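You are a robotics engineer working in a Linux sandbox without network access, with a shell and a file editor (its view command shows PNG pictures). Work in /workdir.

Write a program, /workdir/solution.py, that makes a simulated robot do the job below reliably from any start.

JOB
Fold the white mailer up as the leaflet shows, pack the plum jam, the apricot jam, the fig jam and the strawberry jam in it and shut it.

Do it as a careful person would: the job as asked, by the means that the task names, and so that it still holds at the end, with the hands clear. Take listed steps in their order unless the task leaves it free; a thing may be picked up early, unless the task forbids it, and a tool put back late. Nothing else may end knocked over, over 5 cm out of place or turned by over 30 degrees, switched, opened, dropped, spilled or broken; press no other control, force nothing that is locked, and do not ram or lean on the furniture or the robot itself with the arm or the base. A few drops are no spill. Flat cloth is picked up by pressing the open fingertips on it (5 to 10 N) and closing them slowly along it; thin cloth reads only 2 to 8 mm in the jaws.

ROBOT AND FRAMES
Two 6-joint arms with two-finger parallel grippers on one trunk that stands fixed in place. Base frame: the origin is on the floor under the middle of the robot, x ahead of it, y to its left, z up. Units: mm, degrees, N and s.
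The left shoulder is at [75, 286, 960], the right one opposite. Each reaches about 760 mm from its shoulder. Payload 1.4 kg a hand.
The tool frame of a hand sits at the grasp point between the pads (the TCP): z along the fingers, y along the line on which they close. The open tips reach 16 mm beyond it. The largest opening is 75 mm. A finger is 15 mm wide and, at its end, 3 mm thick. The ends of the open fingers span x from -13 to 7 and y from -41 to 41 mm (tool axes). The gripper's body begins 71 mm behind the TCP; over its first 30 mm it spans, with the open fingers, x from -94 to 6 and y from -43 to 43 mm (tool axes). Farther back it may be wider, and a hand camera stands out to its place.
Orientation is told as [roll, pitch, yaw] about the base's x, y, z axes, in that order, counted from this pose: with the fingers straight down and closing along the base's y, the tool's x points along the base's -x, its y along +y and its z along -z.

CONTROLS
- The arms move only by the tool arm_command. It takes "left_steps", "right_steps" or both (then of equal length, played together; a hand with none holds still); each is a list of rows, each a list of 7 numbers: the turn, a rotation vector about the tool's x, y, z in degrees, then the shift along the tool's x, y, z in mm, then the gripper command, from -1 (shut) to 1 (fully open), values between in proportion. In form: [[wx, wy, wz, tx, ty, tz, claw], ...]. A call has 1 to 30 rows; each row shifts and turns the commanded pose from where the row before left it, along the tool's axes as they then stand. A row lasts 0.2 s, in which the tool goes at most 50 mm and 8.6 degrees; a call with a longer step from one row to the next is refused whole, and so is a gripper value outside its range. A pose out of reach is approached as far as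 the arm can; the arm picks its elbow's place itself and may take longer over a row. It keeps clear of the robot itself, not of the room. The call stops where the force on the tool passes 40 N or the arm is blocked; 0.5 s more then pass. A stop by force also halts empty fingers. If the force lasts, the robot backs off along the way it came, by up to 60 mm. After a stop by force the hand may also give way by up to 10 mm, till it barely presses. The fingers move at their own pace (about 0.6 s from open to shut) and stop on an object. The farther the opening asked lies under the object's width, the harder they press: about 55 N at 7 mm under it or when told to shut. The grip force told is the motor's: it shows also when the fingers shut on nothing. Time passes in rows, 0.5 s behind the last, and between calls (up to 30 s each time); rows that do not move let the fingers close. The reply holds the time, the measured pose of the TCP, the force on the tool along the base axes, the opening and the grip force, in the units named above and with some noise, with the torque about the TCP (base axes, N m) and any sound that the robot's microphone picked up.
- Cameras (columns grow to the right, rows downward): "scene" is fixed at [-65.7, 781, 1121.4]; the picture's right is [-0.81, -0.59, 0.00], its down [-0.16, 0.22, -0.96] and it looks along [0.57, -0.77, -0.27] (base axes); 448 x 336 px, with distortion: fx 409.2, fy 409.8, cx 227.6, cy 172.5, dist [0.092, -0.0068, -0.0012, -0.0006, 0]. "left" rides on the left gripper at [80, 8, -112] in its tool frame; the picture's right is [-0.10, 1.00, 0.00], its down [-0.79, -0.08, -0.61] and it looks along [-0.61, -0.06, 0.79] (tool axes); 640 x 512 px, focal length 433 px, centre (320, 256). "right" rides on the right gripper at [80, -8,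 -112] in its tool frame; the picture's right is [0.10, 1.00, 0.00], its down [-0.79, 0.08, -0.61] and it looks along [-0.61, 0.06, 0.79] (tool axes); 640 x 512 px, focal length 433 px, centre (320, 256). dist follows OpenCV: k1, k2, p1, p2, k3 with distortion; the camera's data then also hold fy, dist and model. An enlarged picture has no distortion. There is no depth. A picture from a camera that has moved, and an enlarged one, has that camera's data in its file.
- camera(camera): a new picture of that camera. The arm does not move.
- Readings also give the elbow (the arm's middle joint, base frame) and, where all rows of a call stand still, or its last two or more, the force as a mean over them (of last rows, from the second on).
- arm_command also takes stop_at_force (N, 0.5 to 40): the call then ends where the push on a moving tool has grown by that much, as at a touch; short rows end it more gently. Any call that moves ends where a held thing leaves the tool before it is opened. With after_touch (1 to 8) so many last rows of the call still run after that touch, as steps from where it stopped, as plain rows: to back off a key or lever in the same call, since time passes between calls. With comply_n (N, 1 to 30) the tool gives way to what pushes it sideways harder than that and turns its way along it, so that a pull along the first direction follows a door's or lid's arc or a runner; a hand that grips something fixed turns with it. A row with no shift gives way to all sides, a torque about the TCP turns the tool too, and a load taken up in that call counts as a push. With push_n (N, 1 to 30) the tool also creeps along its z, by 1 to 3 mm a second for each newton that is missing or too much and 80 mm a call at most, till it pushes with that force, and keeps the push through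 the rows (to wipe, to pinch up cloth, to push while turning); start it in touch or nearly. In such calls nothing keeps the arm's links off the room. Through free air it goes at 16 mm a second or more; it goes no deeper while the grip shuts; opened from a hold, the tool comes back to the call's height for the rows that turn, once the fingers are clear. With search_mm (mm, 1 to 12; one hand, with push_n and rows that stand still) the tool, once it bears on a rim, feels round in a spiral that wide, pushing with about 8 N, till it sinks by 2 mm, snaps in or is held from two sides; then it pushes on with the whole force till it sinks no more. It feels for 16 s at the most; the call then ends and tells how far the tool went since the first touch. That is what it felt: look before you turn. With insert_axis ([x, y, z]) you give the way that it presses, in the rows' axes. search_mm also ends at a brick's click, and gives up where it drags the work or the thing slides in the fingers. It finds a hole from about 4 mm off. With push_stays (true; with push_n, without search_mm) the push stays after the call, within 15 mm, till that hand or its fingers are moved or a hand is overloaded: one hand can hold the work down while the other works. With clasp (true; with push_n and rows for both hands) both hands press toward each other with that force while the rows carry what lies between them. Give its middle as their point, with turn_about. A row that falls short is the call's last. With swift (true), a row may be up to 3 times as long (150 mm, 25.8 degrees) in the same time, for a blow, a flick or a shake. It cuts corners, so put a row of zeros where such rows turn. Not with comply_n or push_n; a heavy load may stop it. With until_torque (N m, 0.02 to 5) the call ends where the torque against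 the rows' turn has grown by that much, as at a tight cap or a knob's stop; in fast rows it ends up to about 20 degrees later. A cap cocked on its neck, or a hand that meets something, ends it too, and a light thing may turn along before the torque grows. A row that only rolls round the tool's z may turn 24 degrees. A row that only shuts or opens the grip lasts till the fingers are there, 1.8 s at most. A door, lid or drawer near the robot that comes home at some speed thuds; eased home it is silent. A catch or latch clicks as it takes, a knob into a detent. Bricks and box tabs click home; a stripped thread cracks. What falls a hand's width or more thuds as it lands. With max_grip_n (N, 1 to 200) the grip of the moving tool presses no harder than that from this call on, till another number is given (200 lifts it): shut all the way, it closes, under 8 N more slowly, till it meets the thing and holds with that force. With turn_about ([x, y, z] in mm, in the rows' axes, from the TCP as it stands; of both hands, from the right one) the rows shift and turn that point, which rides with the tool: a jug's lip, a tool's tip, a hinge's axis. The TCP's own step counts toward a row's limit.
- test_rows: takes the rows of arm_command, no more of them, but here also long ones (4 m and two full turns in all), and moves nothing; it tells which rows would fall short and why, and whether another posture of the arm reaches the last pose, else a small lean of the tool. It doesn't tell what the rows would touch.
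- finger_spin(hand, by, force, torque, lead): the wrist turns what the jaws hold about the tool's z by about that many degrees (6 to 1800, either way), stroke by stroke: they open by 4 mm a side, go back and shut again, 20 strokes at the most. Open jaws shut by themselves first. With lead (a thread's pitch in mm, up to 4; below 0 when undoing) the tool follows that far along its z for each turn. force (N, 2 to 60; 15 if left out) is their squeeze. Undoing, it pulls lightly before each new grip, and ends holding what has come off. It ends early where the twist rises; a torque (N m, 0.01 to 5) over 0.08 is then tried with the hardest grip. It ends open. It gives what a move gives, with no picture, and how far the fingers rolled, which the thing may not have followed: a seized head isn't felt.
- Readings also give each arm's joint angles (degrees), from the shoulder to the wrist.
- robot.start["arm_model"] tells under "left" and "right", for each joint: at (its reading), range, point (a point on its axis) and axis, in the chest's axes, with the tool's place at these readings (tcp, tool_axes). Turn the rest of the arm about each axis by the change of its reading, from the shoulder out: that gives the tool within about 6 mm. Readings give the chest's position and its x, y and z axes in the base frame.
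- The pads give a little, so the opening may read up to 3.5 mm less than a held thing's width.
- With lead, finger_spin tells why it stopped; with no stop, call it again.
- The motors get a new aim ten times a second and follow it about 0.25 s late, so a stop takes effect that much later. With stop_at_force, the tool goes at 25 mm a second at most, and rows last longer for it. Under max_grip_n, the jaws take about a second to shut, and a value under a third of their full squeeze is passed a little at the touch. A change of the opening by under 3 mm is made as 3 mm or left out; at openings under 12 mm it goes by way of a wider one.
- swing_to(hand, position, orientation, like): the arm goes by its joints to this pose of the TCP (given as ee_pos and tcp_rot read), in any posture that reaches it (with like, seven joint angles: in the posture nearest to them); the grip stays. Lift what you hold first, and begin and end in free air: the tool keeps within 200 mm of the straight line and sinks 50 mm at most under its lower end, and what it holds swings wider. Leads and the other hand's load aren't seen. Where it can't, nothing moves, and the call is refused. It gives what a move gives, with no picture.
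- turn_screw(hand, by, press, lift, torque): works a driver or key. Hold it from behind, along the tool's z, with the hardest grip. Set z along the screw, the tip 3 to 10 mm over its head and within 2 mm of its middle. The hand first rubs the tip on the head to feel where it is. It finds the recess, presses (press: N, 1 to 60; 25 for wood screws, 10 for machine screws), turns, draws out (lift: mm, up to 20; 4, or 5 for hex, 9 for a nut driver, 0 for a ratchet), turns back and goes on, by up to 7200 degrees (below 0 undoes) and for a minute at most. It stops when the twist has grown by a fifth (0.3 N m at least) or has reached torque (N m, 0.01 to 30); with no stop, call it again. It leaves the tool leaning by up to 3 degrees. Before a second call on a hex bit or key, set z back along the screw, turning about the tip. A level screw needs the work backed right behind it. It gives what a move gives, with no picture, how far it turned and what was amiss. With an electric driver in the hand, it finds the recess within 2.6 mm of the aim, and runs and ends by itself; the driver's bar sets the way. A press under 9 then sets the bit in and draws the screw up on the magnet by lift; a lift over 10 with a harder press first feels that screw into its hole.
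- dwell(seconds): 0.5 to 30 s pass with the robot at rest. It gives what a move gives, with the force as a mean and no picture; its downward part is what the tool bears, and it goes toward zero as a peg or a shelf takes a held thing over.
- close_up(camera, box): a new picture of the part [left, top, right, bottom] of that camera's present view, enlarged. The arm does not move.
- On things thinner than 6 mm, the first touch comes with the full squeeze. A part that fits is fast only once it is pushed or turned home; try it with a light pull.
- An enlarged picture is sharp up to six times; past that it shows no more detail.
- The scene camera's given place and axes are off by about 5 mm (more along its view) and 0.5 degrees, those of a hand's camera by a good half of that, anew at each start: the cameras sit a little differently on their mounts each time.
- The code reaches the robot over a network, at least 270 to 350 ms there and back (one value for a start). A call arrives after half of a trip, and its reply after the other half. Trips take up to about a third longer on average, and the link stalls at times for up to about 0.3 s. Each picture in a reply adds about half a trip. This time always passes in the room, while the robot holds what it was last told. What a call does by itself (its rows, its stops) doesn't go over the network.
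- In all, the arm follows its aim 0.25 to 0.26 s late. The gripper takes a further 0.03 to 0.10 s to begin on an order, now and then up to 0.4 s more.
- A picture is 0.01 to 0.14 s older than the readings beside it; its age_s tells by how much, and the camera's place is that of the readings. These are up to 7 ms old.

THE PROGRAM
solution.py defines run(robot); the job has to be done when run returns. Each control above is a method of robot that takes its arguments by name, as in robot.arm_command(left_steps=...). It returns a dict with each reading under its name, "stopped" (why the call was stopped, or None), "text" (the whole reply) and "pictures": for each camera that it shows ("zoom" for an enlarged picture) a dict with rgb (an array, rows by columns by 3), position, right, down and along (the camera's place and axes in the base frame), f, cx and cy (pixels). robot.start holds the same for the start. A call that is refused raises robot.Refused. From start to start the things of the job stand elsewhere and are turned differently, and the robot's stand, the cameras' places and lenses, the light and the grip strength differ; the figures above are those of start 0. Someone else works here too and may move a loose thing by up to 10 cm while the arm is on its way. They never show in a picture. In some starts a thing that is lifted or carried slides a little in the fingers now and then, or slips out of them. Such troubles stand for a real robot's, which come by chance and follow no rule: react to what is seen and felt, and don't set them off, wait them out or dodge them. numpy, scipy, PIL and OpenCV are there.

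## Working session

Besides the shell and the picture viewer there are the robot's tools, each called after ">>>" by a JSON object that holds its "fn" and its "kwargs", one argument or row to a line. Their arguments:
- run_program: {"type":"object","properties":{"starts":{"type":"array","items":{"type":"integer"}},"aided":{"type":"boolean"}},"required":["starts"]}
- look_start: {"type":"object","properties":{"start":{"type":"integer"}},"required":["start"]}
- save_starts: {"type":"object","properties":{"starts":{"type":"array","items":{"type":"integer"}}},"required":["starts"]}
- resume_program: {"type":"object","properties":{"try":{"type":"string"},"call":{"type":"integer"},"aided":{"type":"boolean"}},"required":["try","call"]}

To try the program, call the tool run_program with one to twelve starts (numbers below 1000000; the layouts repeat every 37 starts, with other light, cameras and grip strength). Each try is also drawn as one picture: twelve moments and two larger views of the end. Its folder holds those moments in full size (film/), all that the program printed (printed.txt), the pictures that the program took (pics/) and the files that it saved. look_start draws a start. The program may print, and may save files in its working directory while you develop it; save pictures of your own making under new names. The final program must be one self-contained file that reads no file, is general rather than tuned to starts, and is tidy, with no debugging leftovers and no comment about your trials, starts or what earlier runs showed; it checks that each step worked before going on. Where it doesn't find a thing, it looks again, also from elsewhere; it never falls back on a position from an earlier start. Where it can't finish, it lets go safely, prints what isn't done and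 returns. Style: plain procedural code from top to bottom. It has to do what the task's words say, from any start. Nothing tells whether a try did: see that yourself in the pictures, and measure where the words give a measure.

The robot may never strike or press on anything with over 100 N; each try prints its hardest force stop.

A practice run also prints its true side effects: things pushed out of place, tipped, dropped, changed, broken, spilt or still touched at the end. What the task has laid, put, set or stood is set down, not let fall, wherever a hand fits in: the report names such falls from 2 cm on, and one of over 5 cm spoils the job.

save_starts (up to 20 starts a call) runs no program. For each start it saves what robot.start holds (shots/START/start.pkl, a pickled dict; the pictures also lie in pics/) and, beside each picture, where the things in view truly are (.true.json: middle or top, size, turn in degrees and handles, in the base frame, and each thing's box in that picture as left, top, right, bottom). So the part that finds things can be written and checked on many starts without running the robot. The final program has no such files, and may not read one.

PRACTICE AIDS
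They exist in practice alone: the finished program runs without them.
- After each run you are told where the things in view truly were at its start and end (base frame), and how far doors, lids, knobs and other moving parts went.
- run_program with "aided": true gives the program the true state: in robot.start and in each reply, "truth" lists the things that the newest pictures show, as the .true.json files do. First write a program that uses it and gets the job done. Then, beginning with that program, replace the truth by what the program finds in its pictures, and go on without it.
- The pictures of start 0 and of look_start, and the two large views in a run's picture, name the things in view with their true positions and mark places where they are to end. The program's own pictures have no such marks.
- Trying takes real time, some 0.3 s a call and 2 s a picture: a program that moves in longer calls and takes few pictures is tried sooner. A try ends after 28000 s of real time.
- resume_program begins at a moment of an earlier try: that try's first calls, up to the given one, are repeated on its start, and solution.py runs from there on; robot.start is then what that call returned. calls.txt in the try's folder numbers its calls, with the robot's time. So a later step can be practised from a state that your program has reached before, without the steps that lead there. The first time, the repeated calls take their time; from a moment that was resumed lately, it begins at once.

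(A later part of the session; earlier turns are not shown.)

>>> {"fn": "run_program", "kwargs": {
  "starts": [241,246,247,248,249,250,251,252,253,254,255,256],
  "aided": true
}}

```text
start 241: the program ran to its end; ended at 1292 s after 491 calls; force stops 1, the hardest at 41 N; side effects: none; picture: runs/109_start241/film.png
truly, at the start (base frame, mm): white mailer middle [395.0, 258.0, 771.0], turned -19.0 degrees; plum jam middle [496.0, -205.0, 799.0], turned 95.0 degrees; white mailer inside top [397.0, 262.0, 773.0], turned -19.0 degrees; apricot jam middle [506.0, -126.0, 799.0], turned 71.0 degrees; fig jam middle [426.0, -115.0, 799.0], turned 95.0 degrees; strawberry jam middle [416.0, -195.0, 799.0], turned 71.0 degrees; white mailer front wall middle [366.0, 175.0, 771.0], turned to 0.0 degrees (shut 90.0, open 0.0); white mailer left front ear middle [262.0, 212.0, 771.0], turned to -0.0 degrees (shut 90.0, open 0.0); white mailer right front ear middle [470.0, 139.0, 771.0], turned to -0.0 degrees (shut 90.0, open 0.0); white mailer left outer wall middle [282.0, 298.0, 771.0], turned to -0.0 degrees (shut 90.0, open 0.0); white mailer left wall top middle [249.0, 310.0, 771.0], turned to -0.0 degrees (shut 90.0, open 0.0); white mailer left inner wall middle [217.0, 321.0, 771.0], turned to -0.0 degrees (shut 90.0, open 0.0); white mailer right outer wall middle [509.0, 218.0, 771.0], turned to -0.0 degrees (shut 90.0, open 0.0); white mailer back wall middle [425.0, 342.0, 771.0], turned to -0.0 degrees (shut 90.0, open 0.0); white mailer right wall top middle [541.0, 207.0, 771.0], turned to 0.0 degrees (shut 90.0, open 0.0); white mailer left back ear middle [320.0, 378.0, 771.0], turned to 0.0 degrees (shut 90.0, open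 0.0)
truly, at the end (base frame, mm): white mailer left wall top middle [344.0, 168.0, 835.0], turned to 89.3 degrees (shut 90.0, open 0.0); white mailer left lid wing middle [351.0, 165.0, 809.0], turned to 89.1 degrees (shut 90.0, open 0.0); white mailer lid middle [414.0, 119.0, 832.0], turned to 91.5 degrees (shut 90.0, open 0.0); white mailer left outer wall middle [342.0, 170.0, 803.0], turned to 89.6 degrees (shut 90.0, open 0.0); white mailer back wall middle [447.0, 165.0, 803.0], turned to 90.9 degrees (shut 90.0, open 0.0); white mailer tuck flap middle [382.0, 74.0, 802.0], turned to 88.1 degrees (shut 90.0, open 0.0); white mailer front wall middle [380.0, 72.0, 803.0], turned to 89.3 degrees (shut 90.0, open 0.0); white mailer right wall top middle [483.0, 70.0, 834.0], turned to 93.3 degrees (shut 90.0, open 0.0); white mailer right inner wall middle [480.0, 72.0, 803.0], turned to 86.0 degrees (shut 90.0, open 0.0); white mailer right outer wall middle [486.0, 68.0, 803.0], turned to 89.6 degrees (shut 90.0, open 0.0); jam tray middle [461.0, -160.0, 776.0], turned 83.0 degrees
truly, parts that move: white mailer front wall turns from 90 (shut) to 0 (open) degrees: 0 at the start, 0 to 155.6 on the way, 89.3 at the end; white mailer left front ear turns from 90 (shut) to 0 (open) degrees: -0 at the start, -51.6 to 168.4 on the way, 89.5 at the end; white mailer right front ear turns from 90 (shut) to 0 (open) degrees: -0 at the start, -51.6 to 166.2 on the way, 89.5 at the end; white mailer left outer wall turns from 90 (shut) to 0 (open) degrees: -0 at the start, -0.1 to 90.3 on the way, 89.6 at the end; white mailer left wall top turns from 90 (shut) to 0 (open) degrees: -0 at the start, -1.5 to 90.6 on the way, 89.3 at the end; white mailer left inner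 wall turns from 90 (shut) to 0 (open) degrees: -0 at the start, -0 to 106 on the way, 90.1 at the end; white mailer right outer wall turns from 90 (shut) to 0 (open) degrees: -0 at the start, -0.1 to 90.4 on the way, 89.6 at the end; white mailer back wall turns from 90 (shut) to 0 (open) degrees: -0 at the start, -0.1 to 160.8 on the way, 90.9 at the end

start 246: the program ran to its end; ended at 1254 s after 474 calls; force stops 0; side effects: none; picture: runs/109_start246/film.png
truly, at the start (base frame, mm): white mailer middle [333.0, 169.0, 771.0], turned -93.0 degrees; plum jam middle [485.0, -267.0, 799.0], turned 136.0 degrees; white mailer inside top [337.0, 169.0, 773.0], turned -93.0 degrees; apricot jam middle [440.0, -201.0, 799.0], turned 112.0 degrees; fig jam middle [374.0, -246.0, 799.0], turned 136.0 degrees; strawberry jam middle [419.0, -312.0, 799.0], turned 112.0 degrees; white mailer right front ear middle [239.0, 64.0, 771.0], turned to -0.0 degrees (shut 90.0, open 0.0); white mailer right outer wall middle [326.0, 50.0, 771.0], turned to -0.0 degrees (shut 90.0, open 0.0); white mailer right wall top middle [324.0, 15.0, 771.0], turned to 0.0 degrees (shut 90.0, open 0.0); white mailer right inner wall middle [322.0, -19.0, 771.0], turned to 0.0 degrees (shut 90.0, open 0.0); white mailer front wall middle [244.0, 174.0, 771.0], turned to -0.0 degrees (shut 90.0, open 0.0); white mailer right back ear middle [414.0, 54.0, 771.0], turned to 0.0 degrees (shut 90.0, open 0.0); white mailer back wall middle [422.0, 164.0, 771.0], turned to -0.0 degrees (shut 90.0, open 0.0); white mailer left front ear middle [251.0, 285.0, 771.0], turned to -0.0 degrees (shut 90.0, open 0.0); white mailer left outer wall middle [339.0, 289.0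, 771.0], turned to -0.0 degrees (shut 90.0, open 0.0); white mailer right lid wing middle [504.0, 59.0, 771.0], turned to 0.0 degrees (shut 90.0, open 0.0)
truly, at the end (base frame, mm): white mailer left wall top middle [349.0, 157.0, 834.0], turned to 90.8 degrees (shut 90.0, open 0.0); white mailer left lid wing middle [355.0, 153.0, 809.0], turned to 89.1 degrees (shut 90.0, open 0.0); white mailer lid middle [412.0, 100.0, 832.0], turned to 91.5 degrees (shut 90.0, open 0.0); white mailer left outer wall middle [346.0, 159.0, 803.0], turned to 89.6 degrees (shut 90.0, open 0.0); white mailer back wall middle [450.0, 141.0, 803.0], turned to 90.9 degrees (shut 90.0, open 0.0); white mailer tuck flap middle [374.0, 59.0, 802.0], turned to 88.1 degrees (shut 90.0, open 0.0); white mailer front wall middle [372.0, 57.0, 803.0], turned to 89.4 degrees (shut 90.0, open 0.0); white mailer right wall top middle [474.0, 42.0, 834.0], turned to 90.9 degrees (shut 90.0, open 0.0); white mailer right inner wall middle [471.0, 44.0, 803.0], turned to 88.4 degrees (shut 90.0, open 0.0); white mailer right outer wall middle [477.0, 40.0, 803.0], turned to 89.6 degrees (shut 90.0, open 0.0); jam tray middle [429.0, -256.0, 776.0], turned 124.0 degrees; mailer leaflet middle [792.0, 161.0, 903.0], turned -86.0 degrees
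truly, parts that move: white mailer right front ear turns from 90 (shut) to 0 (open) degrees: -0 at the start, -72 to 166.1 on the way, 89.5 at the end; white mailer right outer wall turns from 90 (shut) to 0 (open) degrees: -0 at the start, -0.1 to 90.4 on the way, 89.6 at the end; white mailer right wall top turns from 90 (shut) to 0 (open) degrees: 0 at the start, -0.4 to 91.6 on the way, 90.9 at the end; white mailer right inner wall turns from 90 (shut) to 0 (open) degrees: 0 at the start, 0 to 118 on the way, 88.4 at the end; white mailer front wall turns from 90 (shut) to 0 (open) degrees: -0 at the start, -0 to 161.3 on the way, 89.4 at the end; white mailer right back ear turns from 90 (shut) to 0 (open) degrees: 0 at the start, -76.4 to 172 on the way, 89.5 at the end; white mailer back wall turns from 90 (shut) to 0 (open) degrees: -0 at the start, -0.1 to 160.7 on the way, 90.9 at the end; white mailer left front ear turns from 90 (shut) to 0 (open) degrees: -0 at the start, -72 to 165.5 on the way, 89.5 at the end

start 247: the program ran to its end; ended at 1307 s after 489 calls; force stops 1, the hardest at 41 N; side effects: none; picture: runs/109_start247/film.png
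truly, at the start (base frame, mm): white mailer middle [380.0, 279.0, 771.0], turned -103.0 degrees; plum jam middle [431.0, -228.0, 799.0], turned 77.0 degrees; white mailer inside top [384.0, 278.0, 773.0], turned -103.0 degrees; apricot jam middle [465.0, -156.0, 799.0], turned 53.0 degrees; fig jam middle [392.0, -122.0, 799.0], turned 77.0 degrees; strawberry jam middle [359.0, -195.0, 799.0], turned 53.0 degrees; white mailer right inner wall middle [339.0, 94.0, 771.0], turned to 0.0 degrees (shut 90.0, open 0.0); white mailer right wall top middle [347.0, 128.0, 771.0], turned to 0.0 degrees (shut 90.0, open 0.0); white mailer right outer wall middle [354.0, 162.0, 771.0], turned to -0.0 degrees (shut 90.0, open 0.0); white mailer right front ear middle [271.0, 190.0, 771.0], turned to -0.0 degrees (shut 90.0, open 0.0); white mailer right back ear middle [442.0, 152.0, 771.0], turned to 0.0 degrees (shut 90.0, open 0.0); white mailer front wall middle [294.0, 298.0, 771.0], turned to 0.0 degrees (shut 90.0, open 0.0); white mailer back wall middle [467.0, 260.0, 771.0], turned to -0.0 degrees (shut 90.0, open 0.0); white mailer right lid wing middle [531.0, 143.0, 771.0], turned to 0.0 degrees (shut 90.0, open 0.0); white mailer lid middle [553.0, 241.0, 771.0], turned to 0.0 degrees (shut 90.0, open 0.0); white mailer left front ear middle [319.0, 406.0, 771.0], turned to -0.0 degrees (shut 90.0, open 0.0)
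truly, at the end (base frame, mm): white mailer left wall top middle [339.0, 167.0, 834.0], turned to 90.9 degrees (shut 90.0, open 0.0); white mailer left lid wing middle [346.0, 163.0, 809.0], turned to 89.1 degrees (shut 90.0, open 0.0); white mailer lid middle [407.0, 115.0, 832.0], turned to 91.5 degrees (shut 90.0, open 0.0); white mailer left outer wall middle [336.0, 169.0, 803.0], turned to 89.6 degrees (shut 90.0, open 0.0); white mailer back wall middle [441.0, 160.0, 803.0], turned to 90.9 degrees (shut 90.0, open 0.0); white mailer tuck flap middle [373.0, 71.0, 802.0], turned to 88.1 degrees (shut 90.0, open 0.0); white mailer front wall middle [371.0, 69.0, 803.0], turned to 89.3 degrees (shut 90.0, open 0.0); white mailer right wall top middle [474.0, 63.0, 834.0], turned to 93.2 degrees (shut 90.0, open 0.0); white mailer right inner wall middle [471.0, 65.0, 803.0], turned to 86.1 degrees (shut 90.0, open 0.0); white mailer right outer wall middle [476.0, 61.0, 803.0], turned to 89.6 degrees (shut 90.0, open 0.0); jam tray middle [412.0, -175.0, 776.0], turned 65.0 degrees
truly, parts that move: white mailer right inner wall turns from 90 (shut) to 0 (open) degrees: 0 at the start, 0 to 133.4 on the way, 86.1 at the end; white mailer right wall top turns from 90 (shut) to 0 (open) degrees: 0 at the start, -0.1 to 94.9 on the way, 93.2 at the end; white mailer right outer wall turns from 90 (shut) to 0 (open) degrees: -0 at the start, -0.1 to 90.4 on the way, 89.6 at the end; white mailer right front ear turns from 90 (shut) to 0 (open) degrees: -0 at the start, -54.1 to 165.4 on the way, 89.5 at the end; white mailer right back ear turns from 90 (shut) to 0 (open) degrees: 0 at the start, -77.8 to 172 on the way, 89.5 at the end; white mailer front wall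 turns from 90 (shut) to 0 (open) degrees: 0 at the start, 0 to 156.4 on the way, 89.3 at the end; white mailer back wall turns from 90 (shut) to 0 (open) degrees: -0 at the start, -0.1 to 161.1 on the way, 90.9 at the end; white mailer right lid wing turns from 90 (shut) to 0 (open) degrees: 0 at the start, 0 to 167.5 on the way, 92.9 at the end

start 248: the program ran to its end; ended at 1298 s after 480 calls; force stops 0; side effects: none; picture: runs/109_start248/film.png
truly, at the start (base frame, mm): white mailer middle [390.0, 75.0, 771.0], turned -14.0 degrees; plum jam middle [416.0, -317.0, 799.0], turned -14.0 degrees; white mailer inside top [391.0, 79.0, 773.0], turned -14.0 degrees; apricot jam middle [488.0, -352.0, 799.0], turned -38.0 degrees; fig jam middle [523.0, -280.0, 799.0], turned -14.0 degrees; strawberry jam middle [451.0, -245.0, 799.0], turned -38.0 degrees; white mailer left front ear middle [262.0, 17.0, 771.0], turned to -0.0 degrees (shut 90.0, open 0.0); white mailer left outer wall middle [274.0, 104.0, 771.0], turned to -0.0 degrees (shut 90.0, open 0.0); white mailer left wall top middle [240.0, 113.0, 771.0], turned to -0.0 degrees (shut 90.0, open 0.0); white mailer front wall middle [369.0, -11.0, 771.0], turned to 0.0 degrees (shut 90.0, open 0.0); white mailer left inner wall middle [207.0, 121.0, 771.0], turned to -0.0 degrees (shut 90.0, open 0.0); white mailer left back ear middle [305.0, 187.0, 771.0], turned to 0.0 degrees (shut 90.0, open 0.0); white mailer back wall middle [412.0, 162.0, 771.0], turned to -0.0 degrees (shut 90.0, open 0.0); white mailer right front ear middle [476.0, -37.0, 771.0], turned to -0.0 degrees (shut 90.0, open 0.0); white mailer right outer wall middle [507.0, 46.0, 771.0], turned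 to -0.0 degrees (shut 90.0, open 0.0); white mailer left lid wing middle [336.0, 271.0, 771.0], turned to 0.0 degrees (shut 90.0, open 0.0)
truly, at the end (base frame, mm): white mailer left wall top middle [344.0, 150.0, 835.0], turned to 88.1 degrees (shut 90.0, open 0.0); white mailer left lid wing middle [351.0, 146.0, 809.0], turned to 89.1 degrees (shut 90.0, open 0.0); white mailer lid middle [412.0, 98.0, 832.0], turned to 91.5 degrees (shut 90.0, open 0.0); white mailer left outer wall middle [342.0, 152.0, 803.0], turned to 89.6 degrees (shut 90.0, open 0.0); white mailer back wall middle [447.0, 142.0, 803.0], turned to 90.9 degrees (shut 90.0, open 0.0); white mailer tuck flap middle [378.0, 54.0, 802.0], turned to 88.1 degrees (shut 90.0, open 0.0); white mailer front wall middle [376.0, 52.0, 803.0], turned to 89.4 degrees (shut 90.0, open 0.0); white mailer right wall top middle [479.0, 45.0, 835.0], turned to 90.1 degrees (shut 90.0, open 0.0); white mailer right inner wall middle [476.0, 47.0, 804.0], turned to 89.2 degrees (shut 90.0, open 0.0); white mailer right outer wall middle [481.0, 43.0, 803.0], turned to 89.6 degrees (shut 90.0, open 0.0); jam tray middle [469.0, -298.0, 776.0], turned -26.0 degrees
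truly, parts that move: white mailer left front ear turns from 90 (shut) to 0 (open) degrees: -0 at the start, -54.9 to 168.1 on the way, 89.5 at the end; white mailer left outer wall turns from 90 (shut) to 0 (open) degrees: -0 at the start, -0.1 to 90.4 on the way, 89.6 at the end; white mailer left wall top turns from 90 (shut) to 0 (open) degrees: -0 at the start, -0.8 to 98.1 on the way, 88.1 at the end; white mailer front wall turns from 90 (shut) to 0 (open) degrees: 0 at the start, 0 to 156.2 on the way, 89.4 at the end; white mailer left inner wall turns from 90 (shut) to 0 (open) degrees: -0 at the start, -0 to 110.1 on the way, 91.3 at the end; white mailer left back ear turns from 90 (shut) to 0 (open) degrees: 0 at the start, -70.7 to 167.9 on the way, 89.5 at the end; white mailer back wall turns from 90 (shut) to 0 (open) degrees: -0 at the start, -0.1 to 160.8 on the way, 90.9 at the end; white mailer right front ear turns from 90 (shut) to 0 (open) degrees: -0 at the start, -54.9 to 166.7 on the way, 89.5 at the end

start 249: the program ran to its end; ended at 1629 s after 589 calls; force stops 0; side effects: none; picture: runs/109_start249/film.png
truly, at the start (base frame, mm): white mailer middle [434.0, 295.0, 771.0], turned -106.0 degrees; plum jam middle [510.0, -38.0, 799.0], turned 171.0 degrees; white mailer inside top [438.0, 294.0, 773.0], turned -106.0 degrees; apricot jam middle [435.0, -9.0, 799.0], turned 146.0 degrees; fig jam middle [406.0, -84.0, 799.0], turned 170.0 degrees; strawberry jam middle [481.0, -113.0, 799.0], turned 146.0 degrees; white mailer right front ear middle [319.0, 213.0, 771.0], turned to -0.0 degrees (shut 90.0, open 0.0); white mailer front wall middle [348.0, 319.0, 771.0], turned to 0.0 degrees (shut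 90.0, open 0.0); white mailer right outer wall middle [401.0, 180.0, 771.0], turned to -0.0 degrees (shut 90.0, open 0.0); white mailer right wall top middle [392.0, 146.0, 771.0], turned to 0.0 degrees (shut 90.0, open 0.0); white mailer right inner wall middle [383.0, 113.0, 771.0], turned to 0.0 degrees (shut 90.0, open 0.0); white mailer right back ear middle [488.0, 165.0, 771.0], turned to 0.0 degrees (shut 90.0, open 0.0); white mailer back wall middle [520.0, 271.0, 771.0], turned to -0.0 degrees (shut 90.0, open 0.0); white mailer left front ear middle [379.0, 425.0, 771.0], turned to -0.0 degrees (shut 90.0, open 0.0); white mailer left outer wall middle [466.0, 411.0, 771.0], turned to -0.0 degrees (shut 90.0, open 0.0); white mailer left wall top middle [475.0, 444.0, 771.0], turned to 0.0 degrees (shut 90.0, open 0.0)
truly, at the end (base frame, mm): white mailer left wall top middle [377.0, 159.0, 835.0], turned to 90.4 degrees (shut 90.0, open 0.0); white mailer left lid wing middle [384.0, 156.0, 809.0], turned to 89.3 degrees (shut 90.0, open 0.0); white mailer lid middle [450.0, 115.0, 832.0], turned to 91.5 degrees (shut 90.0, open 0.0); white mailer left outer wall middle [374.0, 161.0, 803.0], turned to 89.6 degrees (shut 90.0, open 0.0); white mailer back wall middle [479.0, 163.0, 803.0], turned to 90.9 degrees (shut 90.0, open 0.0); white mailer tuck flap middle [421.0, 68.0, 802.0], turned to 88.1 degrees (shut 90.0, open 0.0); white mailer front wall middle [419.0, 65.0, 803.0], turned to 89.3 degrees (shut 90.0, open 0.0); white mailer right wall top middle [522.0, 70.0, 834.0], turned to 92.3 degrees (shut 90.0, open 0.0); white mailer right inner wall middle [519.0, 72.0, 803.0], turned to 87.0 degrees (shut 90.0, open 0.0); white mailer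 right outer wall middle [525.0, 68.0, 803.0], turned to 89.6 degrees (shut 90.0, open 0.0); jam tray middle [476.0, -91.0, 776.0], turned 149.0 degrees
truly, parts that move: white mailer right front ear turns from 90 (shut) to 0 (open) degrees: -0 at the start, -57.2 to 167.5 on the way, 89.5 at the end; white mailer front wall turns from 90 (shut) to 0 (open) degrees: 0 at the start, 0 to 157.1 on the way, 89.3 at the end; white mailer right outer wall turns from 90 (shut) to 0 (open) degrees: -0 at the start, -0.1 to 90.5 on the way, 89.6 at the end; white mailer right wall top turns from 90 (shut) to 0 (open) degrees: 0 at the start, -0.5 to 93.9 on the way, 92.3 at the end; white mailer right inner wall turns from 90 (shut) to 0 (open) degrees: 0 at the start, 0 to 133.2 on the way, 87 at the end; white mailer right back ear turns from 90 (shut) to 0 (open) degrees: 0 at the start, -76.5 to 172 on the way, 89.5 at the end; white mailer back wall turns from 90 (shut) to 0 (open) degrees: -0 at the start, -0.2 to 160.7 on the way, 90.9 at the end; white mailer left front ear turns from 90 (shut) to 0 (open) degrees: -0 at the start, -57.2 to 167.5 on the way, 89.5 at the end

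start 250: the program ran to its end; ended at 1253 s after 477 calls; force stops 0; side effects: none; picture: runs/109_start250/film.png
truly, at the start (base frame, mm): white mailer middle [426.0, 229.0, 771.0], turned -90.0 degrees; plum jam middle [529.0, -137.0, 799.0], turned -146.0 degrees; white mailer inside top [430.0, 229.0, 773.0], turned -90.0 degrees; apricot jam middle [455.0, -168.0, 799.0], turned -170.0 degrees; fig jam middle [485.0, -242.0, 799.0], turned -146.0 degrees; strawberry jam middle [559.0, -211.0, 799.0], turned -170.0 degrees; white mailer right front ear middle [339.0, 118.0, 771.0], turned to -0.0 degrees (shut 90.0, open 0.0); white mailer right outer wall middle [427.0, 109.0, 771.0], turned to -0.0 degrees (shut 90.0, open 0.0); white mailer right wall top middle [427.0, 74.0, 771.0], turned to 0.0 degrees (shut 90.0, open 0.0); white mailer front wall middle [337.0, 228.0, 771.0], turned to -0.0 degrees (shut 90.0, open 0.0); white mailer right inner wall middle [427.0, 40.0, 771.0], turned to 0.0 degrees (shut 90.0, open 0.0); white mailer right back ear middle [514.0, 119.0, 771.0], turned to 0.0 degrees (shut 90.0, open 0.0); white mailer back wall middle [515.0, 229.0, 771.0], turned to -0.0 degrees (shut 90.0, open 0.0); white mailer left front ear middle [338.0, 339.0, 771.0], turned to -0.0 degrees (shut 90.0, open 0.0); white mailer left outer wall middle [425.0, 349.0, 771.0], turned to -0.0 degrees (shut 90.0, open 0.0); white mailer right lid wing middle [603.0, 130.0, 771.0], turned to 0.0 degrees (shut 90.0, open 0.0)
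truly, at the end (base frame, mm): white mailer left wall top middle [382.0, 142.0, 835.0], turned to 88.1 degrees (shut 90.0, open 0.0); white mailer left lid wing middle [389.0, 138.0, 809.0], turned to 89.3 degrees (shut 90.0, open 0.0); white mailer left outer wall middle [379.0, 144.0, 803.0], turned to 89.6 degrees (shut 90.0, open 0.0); white mailer lid middle [448.0, 88.0, 832.0], turned to 91.5 degrees (shut 90.0, open 0.0); white mailer back wall middle [484.0, 132.0, 803.0], turned to 90.9 degrees (shut 90.0, open 0.0); white mailer tuck flap middle [413.0, 46.0, 802.0], turned to 88.1 degrees (shut 90.0, open 0.0); white mailer front wall middle [411.0, 43.0, 803.0], turned to 89.3 degrees (shut 90.0, open 0.0); white mailer right wall top middle [513.0, 34.0, 834.0], turned to 92.2 degrees (shut 90.0, open 0.0); white mailer right inner wall middle [510.0, 36.0, 803.0], turned to 87.2 degrees (shut 90.0, open 0.0); white mailer right outer wall middle [516.0, 31.0, 803.0], turned to 89.6 degrees (shut 90.0, open 0.0); jam tray middle [507.0, -190.0, 776.0], turned -158.0 degrees
truly, parts that move: white mailer right front ear turns from 90 (shut) to 0 (open) degrees: -0 at the start, -55.6 to 167.4 on the way, 89.5 at the end; white mailer right outer wall turns from 90 (shut) to 0 (open) degrees: -0 at the start, -0.1 to 90.4 on the way, 89.6 at the end; white mailer right wall top turns from 90 (shut) to 0 (open) degrees: 0 at the start, -0.1 to 93.8 on the way, 92.2 at the end; white mailer front wall turns from 90 (shut) to 0 (open) degrees: -0 at the start, -0 to 156.5 on the way, 89.3 at the end; white mailer right inner wall turns from 90 (shut) to 0 (open) degrees: 0 at the start, 0 to 130.6 on the way, 87.2 at the end; white mailer right back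 ear turns from 90 (shut) to 0 (open) degrees: 0 at the start, -76.4 to 172 on the way, 89.5 at the end; white mailer back wall turns from 90 (shut) to 0 (open) degrees: -0 at the start, -0.1 to 160.7 on the way, 90.9 at the end; white mailer left front ear turns from 90 (shut) to 0 (open) degrees: -0 at the start, -55.6 to 169.4 on the way, 89.5 at the end

start 251: the program ran to its end; ended at 1300 s after 492 calls; force stops 0; side effects: none; picture: runs/109_start251/film.png
truly, at the start (base frame, mm): white mailer middle [410.0, 224.0, 771.0], turned -110.0 degrees; plum jam middle [583.0, -181.0, 799.0], turned 124.0 degrees; white mailer inside top [413.0, 223.0, 773.0], turned -110.0 degrees; apricot jam middle [554.0, -106.0, 799.0], turned 100.0 degrees; fig jam middle [479.0, -136.0, 799.0], turned 124.0 degrees; strawberry jam middle [509.0, -210.0, 799.0], turned 100.0 degrees; white mailer right front ear middle [289.0, 151.0, 771.0], turned to -0.0 degrees (shut 90.0, open 0.0); white mailer right outer wall middle [369.0, 112.0, 771.0], turned to -0.0 degrees (shut 90.0, open 0.0); white mailer right wall top middle [357.0, 79.0, 771.0], turned to 0.0 degrees (shut 90.0, open 0.0); white mailer front wall middle [326.0, 255.0, 771.0], turned to 0.0 degrees (shut 90.0, open 0.0); white mailer right inner wall middle [345.0, 47.0, 771.0], turned to 0.0 degrees (shut 90.0, open 0.0); white mailer right back ear middle [454.0, 91.0, 771.0], turned to 0.0 degrees (shut 90.0, open 0.0); white mailer back wall middle [493.0, 194.0, 771.0], turned to -0.0 degrees (shut 90.0, open 0.0); white mailer left front ear middle [365.0, 358.0, 771.0], turned to -0.0 degrees (shut 90.0, open 0.0); white mailer left outer wall middle [451.0, 337.0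, 771.0], turned to -0.0 degrees (shut 90.0, open 0.0); white mailer right lid wing middle [542.0, 70.0, 771.0], turned to 0.0 degrees (shut 90.0, open 0.0)
truly, at the end (base frame, mm): white mailer middle [404.0, 114.0, 771.0], turned -38.0 degrees; white mailer left wall top middle [337.0, 167.0, 835.0], turned to 90.1 degrees (shut 90.0, open 0.0); white mailer left lid wing middle [344.0, 163.0, 809.0], turned to 89.1 degrees (shut 90.0, open 0.0); white mailer lid middle [405.0, 115.0, 832.0], turned to 91.5 degrees (shut 90.0, open 0.0); white mailer left outer wall middle [335.0, 169.0, 803.0], turned to 89.6 degrees (shut 90.0, open 0.0); white mailer back wall middle [440.0, 159.0, 803.0], turned to 90.9 degrees (shut 90.0, open 0.0); white mailer tuck flap middle [370.0, 71.0, 802.0], turned to 88.1 degrees (shut 90.0, open 0.0); white mailer front wall middle [368.0, 69.0, 803.0], turned to 89.3 degrees (shut 90.0, open 0.0); white mailer right wall top middle [471.0, 62.0, 834.0], turned to 92.2 degrees (shut 90.0, open 0.0); white mailer right lid wing middle [466.0, 67.0, 809.0], turned to 89.6 degrees (shut 90.0, open 0.0); white mailer right inner wall middle [468.0, 64.0, 803.0], turned to 87.1 degrees (shut 90.0, open 0.0); white mailer right outer wall middle [474.0, 60.0, 803.0], turned to 89.6 degrees (shut 90.0, open 0.0); jam tray middle [531.0, -158.0, 776.0], turned 112.0 degrees
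truly, parts that move: white mailer right front ear turns from 90 (shut) to 0 (open) degrees: -0 at the start, -51.2 to 166.6 on the way, 89.5 at the end; white mailer right outer wall turns from 90 (shut) to 0 (open) degrees: -0 at the start, -0.1 to 90.5 on the way, 89.6 at the end; white mailer right wall top turns from 90 (shut) to 0 (open) degrees: 0 at the start, -0.3 to 93.6 on the way, 92.2 at the end; white mailer front wall turns from 90 (shut) to 0 (open) degrees: 0 at the start, 0 to 155.4 on the way, 89.3 at the end; white mailer right inner wall turns from 90 (shut) to 0 (open) degrees: 0 at the start, 0 to 131.1 on the way, 87.1 at the end; white mailer right back ear turns from 90 (shut) to 0 (open) degrees: 0 at the start, -77.2 to 172 on the way, 89.5 at the end; white mailer back wall turns from 90 (shut) to 0 (open) degrees: -0 at the start, -0.2 to 161 on the way, 90.9 at the end; white mailer left front ear turns from 90 (shut) to 0 (open) degrees: -0 at the start, -51.2 to 167.3 on the way, 89.5 at the end

start 252: the program ran to its end; ended at 1302 s after 491 calls; force stops 0; side effects: none; picture: runs/109_start252/film.png
truly, at the start (base frame, mm): white mailer middle [482.0, 270.0, 771.0], turned -78.0 degrees; plum jam middle [515.0, -196.0, 799.0], turned 37.0 degrees; white mailer inside top [486.0, 271.0, 773.0], turned -78.0 degrees; apricot jam middle [587.0, -162.0, 799.0], turned 13.0 degrees; fig jam middle [553.0, -90.0, 799.0], turned 37.0 degrees; strawberry jam middle [481.0, -124.0, 799.0], turned 13.0 degrees; white mailer right front ear middle [419.0, 144.0, 771.0], turned to -0.0 degrees (shut 90.0, open 0.0); white mailer front wall middle [396.0, 252.0, 771.0], turned to 0.0 degrees (shut 90.0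, open 0.0); white mailer right outer wall middle [507.0, 153.0, 771.0], turned to -0.0 degrees (shut 90.0, open 0.0); white mailer right wall top middle [514.0, 118.0, 771.0], turned to -0.0 degrees (shut 90.0, open 0.0); white mailer right inner wall middle [521.0, 85.0, 771.0], turned to 0.0 degrees (shut 90.0, open 0.0); white mailer left front ear middle [374.0, 361.0, 771.0], turned to -0.0 degrees (shut 90.0, open 0.0); white mailer right back ear middle [591.0, 180.0, 771.0], turned to -0.0 degrees (shut 90.0, open 0.0); white mailer left outer wall middle [458.0, 388.0, 771.0], turned to -0.0 degrees (shut 90.0, open 0.0); white mailer back wall middle [570.0, 288.0, 771.0], turned to -0.0 degrees (shut 90.0, open 0.0); white mailer left wall top middle [451.0, 422.0, 771.0], turned to 0.0 degrees (shut 90.0, open 0.0)
truly, at the end (base frame, mm): white mailer left wall top middle [377.0, 144.0, 835.0], turned to 88.0 degrees (shut 90.0, open 0.0); white mailer left lid wing middle [383.0, 141.0, 809.0], turned to 89.1 degrees (shut 90.0, open 0.0); white mailer lid middle [444.0, 92.0, 832.0], turned to 91.5 degrees (shut 90.0, open 0.0); white mailer left outer wall middle [374.0, 147.0, 803.0], turned to 89.6 degrees (shut 90.0, open 0.0); white mailer back wall middle [479.0, 137.0, 803.0], turned to 90.9 degrees (shut 90.0, open 0.0); white mailer tuck flap middle [410.0, 49.0, 802.0], turned to 88.1 degrees (shut 90.0, open 0.0); white mailer front wall middle [408.0, 46.0, 803.0], turned to 89.3 degrees (shut 90.0, open 0.0); white mailer right wall top middle [511.0, 40.0, 834.0], turned to 91.8 degrees (shut 90.0, open 0.0); white mailer right lid wing middle [505.0, 46.0, 809.0], turned to 90.7 degrees (shut 90.0, open 0.0); white mailer right inner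 wall middle [508.0, 42.0, 803.0], turned to 87.5 degrees (shut 90.0, open 0.0); white mailer right outer wall middle [513.0, 38.0, 803.0], turned to 89.6 degrees (shut 90.0, open 0.0); jam tray middle [534.0, -143.0, 776.0], turned 25.0 degrees
truly, parts that move: white mailer right front ear turns from 90 (shut) to 0 (open) degrees: -0 at the start, -63.9 to 167.9 on the way, 89.5 at the end; white mailer front wall turns from 90 (shut) to 0 (open) degrees: 0 at the start, 0 to 159.1 on the way, 89.3 at the end; white mailer right outer wall turns from 90 (shut) to 0 (open) degrees: -0 at the start, -0.2 to 90.6 on the way, 89.6 at the end; white mailer right wall top turns from 90 (shut) to 0 (open) degrees: -0 at the start, -0.2 to 93.7 on the way, 91.8 at the end; white mailer right inner wall turns from 90 (shut) to 0 (open) degrees: 0 at the start, 0 to 119 on the way, 87.5 at the end; white mailer left front ear turns from 90 (shut) to 0 (open) degrees: -0 at the start, -63.9 to 165.6 on the way, 89.5 at the end; white mailer right back ear turns from 90 (shut) to 0 (open) degrees: -0 at the start, -40.5 to 172 on the way, 89.5 at the end; white mailer left outer wall turns from 90 (shut) to 0 (open) degrees: -0 at the start, -1.5 to 90.4 on the way, 89.6 at the end

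start 253: the program ran to its end; ended at 1400 s after 523 calls; force stops 0; side effects: none; picture: runs/109_start253/film.png
truly, at the start (base frame, mm): white mailer middle [425.0, 185.0, 771.0], turned -100.0 degrees; plum jam middle [605.0, -76.0, 799.0], turned 178.0 degrees; white mailer inside top [429.0, 185.0, 773.0], turned -100.0 degrees; apricot jam middle [528.0, -56.0, 799.0], turned 154.0 degrees; fig jam middle [508.0, -133.0, 799.0], turned 178.0 degrees; strawberry jam middle [585.0, -153.0, 799.0], turned 154.0 degrees; white mailer front wall middle [337.0, 201.0, 771.0], turned to -0.0 degrees (shut 90.0, open 0.0); white mailer right front ear middle [319.0, 92.0, 771.0], turned to -0.0 degrees (shut 90.0, open 0.0); white mailer right outer wall middle [404.0, 67.0, 771.0], turned to -0.0 degrees (shut 90.0, open 0.0); white mailer left front ear middle [358.0, 309.0, 771.0], turned to -0.0 degrees (shut 90.0, open 0.0); white mailer right wall top middle [398.0, 33.0, 771.0], turned to 0.0 degrees (shut 90.0, open 0.0); white mailer right inner wall middle [392.0, -1.0, 771.0], turned to 0.0 degrees (shut 90.0, open 0.0); white mailer left outer wall middle [445.0, 304.0, 771.0], turned to -0.0 degrees (shut 90.0, open 0.0); white mailer back wall middle [513.0, 170.0, 771.0], turned to -0.0 degrees (shut 90.0, open 0.0); white mailer right back ear middle [492.0, 62.0, 771.0], turned to 0.0 degrees (shut 90.0, open 0.0); white mailer left wall top middle [452.0, 338.0, 771.0], turned to 0.0 degrees (shut 90.0, open 0.0)
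truly, at the end (base frame, mm): white mailer left wall top middle [389.0, 160.0, 835.0], turned to 90.4 degrees (shut 90.0, open 0.0); white mailer left lid wing middle [396.0, 157.0, 809.0], turned to 89.0 degrees (shut 90.0, open 0.0); white mailer lid middle [462.0, 117.0, 832.0], turned to 91.2 degrees (shut 90.0, open 0.0); white mailer left outer wall middle [386.0, 162.0, 803.0], turned to 89.6 degrees (shut 90.0, open 0.0); white mailer back wall middle [491.0, 166.0, 803.0], turned to 90.9 degrees (shut 90.0, open 0.0); white mailer tuck flap middle [434.0, 69.0, 802.0], turned to 88.3 degrees (shut 90.0, open 0.0); white mailer front wall middle [433.0, 67.0, 803.0], turned to 89.3 degrees (shut 90.0, open 0.0); white mailer right wall top middle [535.0, 73.0, 834.0], turned to 93.2 degrees (shut 90.0, open 0.0); white mailer right inner wall middle [532.0, 75.0, 803.0], turned to 86.1 degrees (shut 90.0, open 0.0); white mailer right outer wall middle [538.0, 71.0, 803.0], turned to 89.6 degrees (shut 90.0, open 0.0); jam tray middle [557.0, -104.0, 776.0], turned 166.0 degrees
truly, parts that move: white mailer front wall turns from 90 (shut) to 0 (open) degrees: -0 at the start, -0 to 157.1 on the way, 89.3 at the end; white mailer right front ear turns from 90 (shut) to 0 (open) degrees: -0 at the start, -57.5 to 167.8 on the way, 89.5 at the end; white mailer right outer wall turns from 90 (shut) to 0 (open) degrees: -0 at the start, -0.2 to 90.4 on the way, 89.6 at the end; white mailer left front ear turns from 90 (shut) to 0 (open) degrees: -0 at the start, -57.5 to 167 on the way, 89.5 at the end; white mailer right wall top turns from 90 (shut) to 0 (open) degrees: 0 at the start, -0.2 to 94.3 on the way, 93.2 at the end; white mailer right inner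 wall turns from 90 (shut) to 0 (open) degrees: 0 at the start, 0 to 132.8 on the way, 86.1 at the end; white mailer left outer wall turns from 90 (shut) to 0 (open) degrees: -0 at the start, -2.1 to 90.4 on the way, 89.6 at the end; white mailer back wall turns from 90 (shut) to 0 (open) degrees: -0 at the start, -0.2 to 160.8 on the way, 90.9 at the end

start 254: the program ran to its end; ended at 1283 s after 480 calls; force stops 0; side effects: none; picture: runs/109_start254/film.png
truly, at the start (base frame, mm): white mailer middle [462.0, 110.0, 771.0], turned -72.0 degrees; plum jam middle [559.0, -268.0, 799.0], turned 15.0 degrees; white mailer inside top [466.0, 112.0, 773.0], turned -72.0 degrees; apricot jam middle [639.0, -263.0, 799.0], turned -9.0 degrees; fig jam middle [635.0, -183.0, 799.0], turned 15.0 degrees; strawberry jam middle [555.0, -188.0, 799.0], turned -9.0 degrees; white mailer front wall middle [378.0, 82.0, 771.0], turned to 0.0 degrees (shut 90.0, open 0.0); white mailer right front ear middle [414.0, -22.0, 771.0], turned to -0.0 degrees (shut 90.0, open 0.0); white mailer left front ear middle [344.0, 187.0, 771.0], turned to -0.0 degrees (shut 90.0, open 0.0); white mailer right inner wall middle [522.0, -69.0, 771.0], turned to 0.0 degrees (shut 90.0, open 0.0); white mailer right wall top middle [512.0, -37.0, 771.0], turned to 0.0 degrees (shut 90.0, open 0.0); white mailer right outer wall middle [500.0, -4.0, 771.0], turned to -0.0 degrees (shut 90.0, open 0.0); jam tray middle [597.0, -226.0, 776.0], turned 3.0 degrees; white mailer left outer wall middle [424.0, 224.0, 771.0], turned to -0.0 degrees (shut 90.0, open 0.0); white mailer left wall top middle [413.0, 257.0, 771.0], turned to 0.0 degrees (shut 90.0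, open 0.0); white mailer left inner wall middle [402.0, 290.0, 771.0], turned to 0.0 degrees (shut 90.0, open 0.0)
truly, at the end (base frame, mm): white mailer middle [447.0, 84.0, 771.0], turned -39.0 degrees; white mailer left wall top middle [381.0, 138.0, 835.0], turned to 90.1 degrees (shut 90.0, open 0.0); white mailer left lid wing middle [388.0, 134.0, 809.0], turned to 89.1 degrees (shut 90.0, open 0.0); white mailer lid middle [448.0, 85.0, 832.0], turned to 91.5 degrees (shut 90.0, open 0.0); white mailer left outer wall middle [379.0, 140.0, 803.0], turned to 89.6 degrees (shut 90.0, open 0.0); white mailer back wall middle [483.0, 128.0, 803.0], turned to 90.9 degrees (shut 90.0, open 0.0); white mailer tuck flap middle [413.0, 42.0, 802.0], turned to 88.1 degrees (shut 90.0, open 0.0); white mailer front wall middle [411.0, 39.0, 803.0], turned to 89.3 degrees (shut 90.0, open 0.0); white mailer right wall top middle [513.0, 30.0, 834.0], turned to 90.7 degrees (shut 90.0, open 0.0); white mailer right inner wall middle [510.0, 33.0, 803.0], turned to 88.7 degrees (shut 90.0, open 0.0); white mailer right outer wall middle [516.0, 28.0, 803.0], turned to 89.6 degrees (shut 90.0, open 0.0)
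truly, parts that move: white mailer front wall turns from 90 (shut) to 0 (open) degrees: 0 at the start, 0 to 157.7 on the way, 89.3 at the end; white mailer right front ear turns from 90 (shut) to 0 (open) degrees: -0 at the start, -58.7 to 169 on the way, 89.5 at the end; white mailer left front ear turns from 90 (shut) to 0 (open) degrees: -0 at the start, -58.7 to 166.3 on the way, 89.5 at the end; white mailer right inner wall turns from 90 (shut) to 0 (open) degrees: 0 at the start, 0 to 118.3 on the way, 88.7 at the end; white mailer right wall top turns from 90 (shut) to 0 (open) degrees: 0 at the start, -0.5 to 92.3 on the way, 90.7 at the end; white mailer right outer wall turns from 90 (shut) to 0 (open) degrees: -0 at the start, -0.2 to 90.7 on the way, 89.6 at the end; white mailer left outer wall turns from 90 (shut) to 0 (open) degrees: -0 at the start, -0.8 to 90.4 on the way, 89.6 at the end; white mailer left wall top turns from 90 (shut) to 0 (open) degrees: 0 at the start, 0 to 97.6 on the way, 90.1 at the end

start 255: the program ran to its end; ended at 1475 s after 535 calls; force stops 0; side effects: none; picture: runs/109_start255/film.png
truly, at the start (base frame, mm): white mailer middle [457.0, 271.0, 771.0], turned -81.0 degrees; plum jam middle [424.0, -187.0, 799.0], turned -50.0 degrees; white mailer inside top [461.0, 271.0, 773.0], turned -81.0 degrees; apricot jam middle [462.0, -258.0, 799.0], turned -74.0 degrees; fig jam middle [532.0, -220.0, 799.0], turned -50.0 degrees; strawberry jam middle [494.0, -149.0, 799.0], turned -74.0 degrees; white mailer right front ear middle [388.0, 148.0, 771.0], turned to -0.0 degrees (shut 90.0, open 0.0); white mailer front wall middle [370.0, 257.0, 771.0], turned to 0.0 degrees (shut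 90.0, open 0.0); white mailer right outer wall middle [476.0, 152.0, 771.0], turned to -0.0 degrees (shut 90.0, open 0.0); white mailer right wall top middle [481.0, 118.0, 771.0], turned to 0.0 degrees (shut 90.0, open 0.0); white mailer right inner wall middle [486.0, 84.0, 771.0], turned to 0.0 degrees (shut 90.0, open 0.0); white mailer left front ear middle [354.0, 366.0, 771.0], turned to -0.0 degrees (shut 90.0, open 0.0); white mailer right back ear middle [561.0, 175.0, 771.0], turned to -0.0 degrees (shut 90.0, open 0.0); white mailer left outer wall middle [439.0, 389.0, 771.0], turned to -0.0 degrees (shut 90.0, open 0.0); white mailer back wall middle [546.0, 284.0, 771.0], turned to -0.0 degrees (shut 90.0, open 0.0); white mailer left wall top middle [434.0, 424.0, 771.0], turned to 0.0 degrees (shut 90.0, open 0.0)
truly, at the end (base frame, mm): white mailer left wall top middle [352.0, 181.0, 835.0], turned to 88.2 degrees (shut 90.0, open 0.0); white mailer left lid wing middle [360.0, 177.0, 809.0], turned to 89.1 degrees (shut 90.0, open 0.0); white mailer lid middle [424.0, 134.0, 832.0], turned to 91.5 degrees (shut 90.0, open 0.0); white mailer left outer wall middle [350.0, 183.0, 803.0], turned to 89.6 degrees (shut 90.0, open 0.0); white mailer back wall middle [455.0, 181.0, 803.0], turned to 90.9 degrees (shut 90.0, open 0.0); white mailer tuck flap middle [393.0, 88.0, 802.0], turned to 88.1 degrees (shut 90.0, open 0.0); white mailer front wall middle [391.0, 85.0, 803.0], turned to 89.3 degrees (shut 90.0, open 0.0); white mailer right wall top middle [494.0, 86.0, 835.0], turned to 90.2 degrees (shut 90.0, open 0.0); white mailer right inner wall middle [491.0, 88.0, 803.0], turned to 89.2 degrees (shut 90.0, open 0.0); white mailer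 right outer wall middle [497.0, 84.0, 803.0], turned to 89.6 degrees (shut 90.0, open 0.0); jam tray middle [478.0, -203.0, 776.0], turned -62.0 degrees
truly, parts that move: white mailer right front ear turns from 90 (shut) to 0 (open) degrees: -0 at the start, -59.7 to 166.3 on the way, 89.5 at the end; white mailer front wall turns from 90 (shut) to 0 (open) degrees: 0 at the start, 0 to 158 on the way, 89.3 at the end; white mailer right outer wall turns from 90 (shut) to 0 (open) degrees: -0 at the start, -0.1 to 90.4 on the way, 89.6 at the end; white mailer right wall top turns from 90 (shut) to 0 (open) degrees: 0 at the start, -0.1 to 92.5 on the way, 90.2 at the end; white mailer right inner wall turns from 90 (shut) to 0 (open) degrees: 0 at the start, 0 to 129 on the way, 89.2 at the end; white mailer left front ear turns from 90 (shut) to 0 (open) degrees: -0 at the start, -59.7 to 166.9 on the way, 89.5 at the end; white mailer right back ear turns from 90 (shut) to 0 (open) degrees: -0 at the start, -76.6 to 170.5 on the way, 89.5 at the end; white mailer left outer wall turns from 90 (shut) to 0 (open) degrees: -0 at the start, -0.3 to 90 on the way, 89.6 at the end

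start 256: the program ran to its end; ended at 1277 s after 480 calls; force stops 0; side effects: none; picture: runs/109_start256/film.png
truly, at the start (base frame, mm): white mailer middle [392.0, 271.0, 771.0], turned -67.0 degrees; plum jam middle [596.0, -119.0, 799.0], turned 125.0 degrees; white mailer inside top [396.0, 272.0, 773.0], turned -67.0 degrees; apricot jam middle [565.0, -46.0, 799.0], turned 101.0 degrees; fig jam middle [492.0, -77.0, 799.0], turned 125.0 degrees; strawberry jam middle [523.0, -151.0, 799.0], turned 101.0 degrees; white mailer right front ear middle [356.0, 135.0, 771.0], turned to -0.0 degrees (shut 90.0, open 0.0); white mailer front wall middle [311.0, 235.0, 771.0], turned to 0.0 degrees (shut 90.0, open 0.0); white mailer right outer wall middle [440.0, 161.0, 771.0], turned to -0.0 degrees (shut 90.0, open 0.0); white mailer right wall top middle [454.0, 129.0, 771.0], turned to -0.0 degrees (shut 90.0, open 0.0); white mailer right inner wall middle [467.0, 97.0, 771.0], turned to -0.0 degrees (shut 90.0, open 0.0); white mailer left front ear middle [267.0, 337.0, 771.0], turned to -0.0 degrees (shut 90.0, open 0.0); white mailer right back ear middle [516.0, 204.0, 771.0], turned to -0.0 degrees (shut 90.0, open 0.0); white mailer back wall middle [474.0, 306.0, 771.0], turned to -0.0 degrees (shut 90.0, open 0.0); white mailer left outer wall middle [344.0, 381.0, 771.0], turned to -0.0 degrees (shut 90.0, open 0.0); white mailer left wall top middle [330.0, 413.0, 771.0], turned to 0.0 degrees (shut 90.0, open 0.0)
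truly, at the end (base frame, mm): white mailer left wall top middle [335.0, 146.0, 835.0], turned to 90.1 degrees (shut 90.0, open 0.0); white mailer left lid wing middle [342.0, 143.0, 809.0], turned to 89.1 degrees (shut 90.0, open 0.0); white mailer lid middle [404.0, 96.0, 832.0], turned to 91.5 degrees (shut 90.0, open 0.0); white mailer left outer wall middle [333.0, 148.0, 803.0], turned to 89.6 degrees (shut 90.0, open 0.0); white mailer back wall middle [438.0, 142.0, 803.0], turned to 90.9 degrees (shut 90.0, open 0.0); white mailer tuck flap middle [371.0, 52.0, 802.0], turned to 88.1 degrees (shut 90.0, open 0.0); white mailer front wall middle [370.0, 49.0, 803.0], turned to 89.3 degrees (shut 90.0, open 0.0); white mailer right wall top middle [473.0, 45.0, 834.0], turned to 91.3 degrees (shut 90.0, open 0.0); white mailer right lid wing middle [466.0, 51.0, 809.0], turned to 90.5 degrees (shut 90.0, open 0.0); white mailer right inner wall middle [469.0, 48.0, 803.0], turned to 88.0 degrees (shut 90.0, open 0.0); white mailer right outer wall middle [475.0, 43.0, 803.0], turned to 89.6 degrees (shut 90.0, open 0.0); jam tray middle [544.0, -98.0, 776.0], turned 113.0 degrees
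truly, parts that move: white mailer right front ear turns from 90 (shut) to 0 (open) degrees: -0 at the start, -56 to 167.7 on the way, 89.5 at the end; white mailer front wall turns from 90 (shut) to 0 (open) degrees: 0 at the start, 0 to 156.7 on the way, 89.3 at the end; white mailer right outer wall turns from 90 (shut) to 0 (open) degrees: -0 at the start, -0.2 to 90.4 on the way, 89.6 at the end; white mailer right wall top turns from 90 (shut) to 0 (open) degrees: -0 at the start, -0.1 to 92.6 on the way, 91.3 at the end; white mailer right inner wall turns from 90 (shut) to 0 (open) degrees: -0 at the start, -0 to 114.2 on the way, 88 at the end; white mailer left front ear turns from 90 (shut) to 0 (open) degrees: -0 at the start, -56 to 165.4 on the way, 89.5 at the end; white mailer right back ear turns from 90 (shut) to 0 (open) degrees: -0 at the start, -77.7 to 172 on the way, 89.5 at the end; white mailer back wall turns from 90 (shut) to 0 (open) degrees: -0 at the start, -0.2 to 161.1 on the way, 90.9 at the end
```

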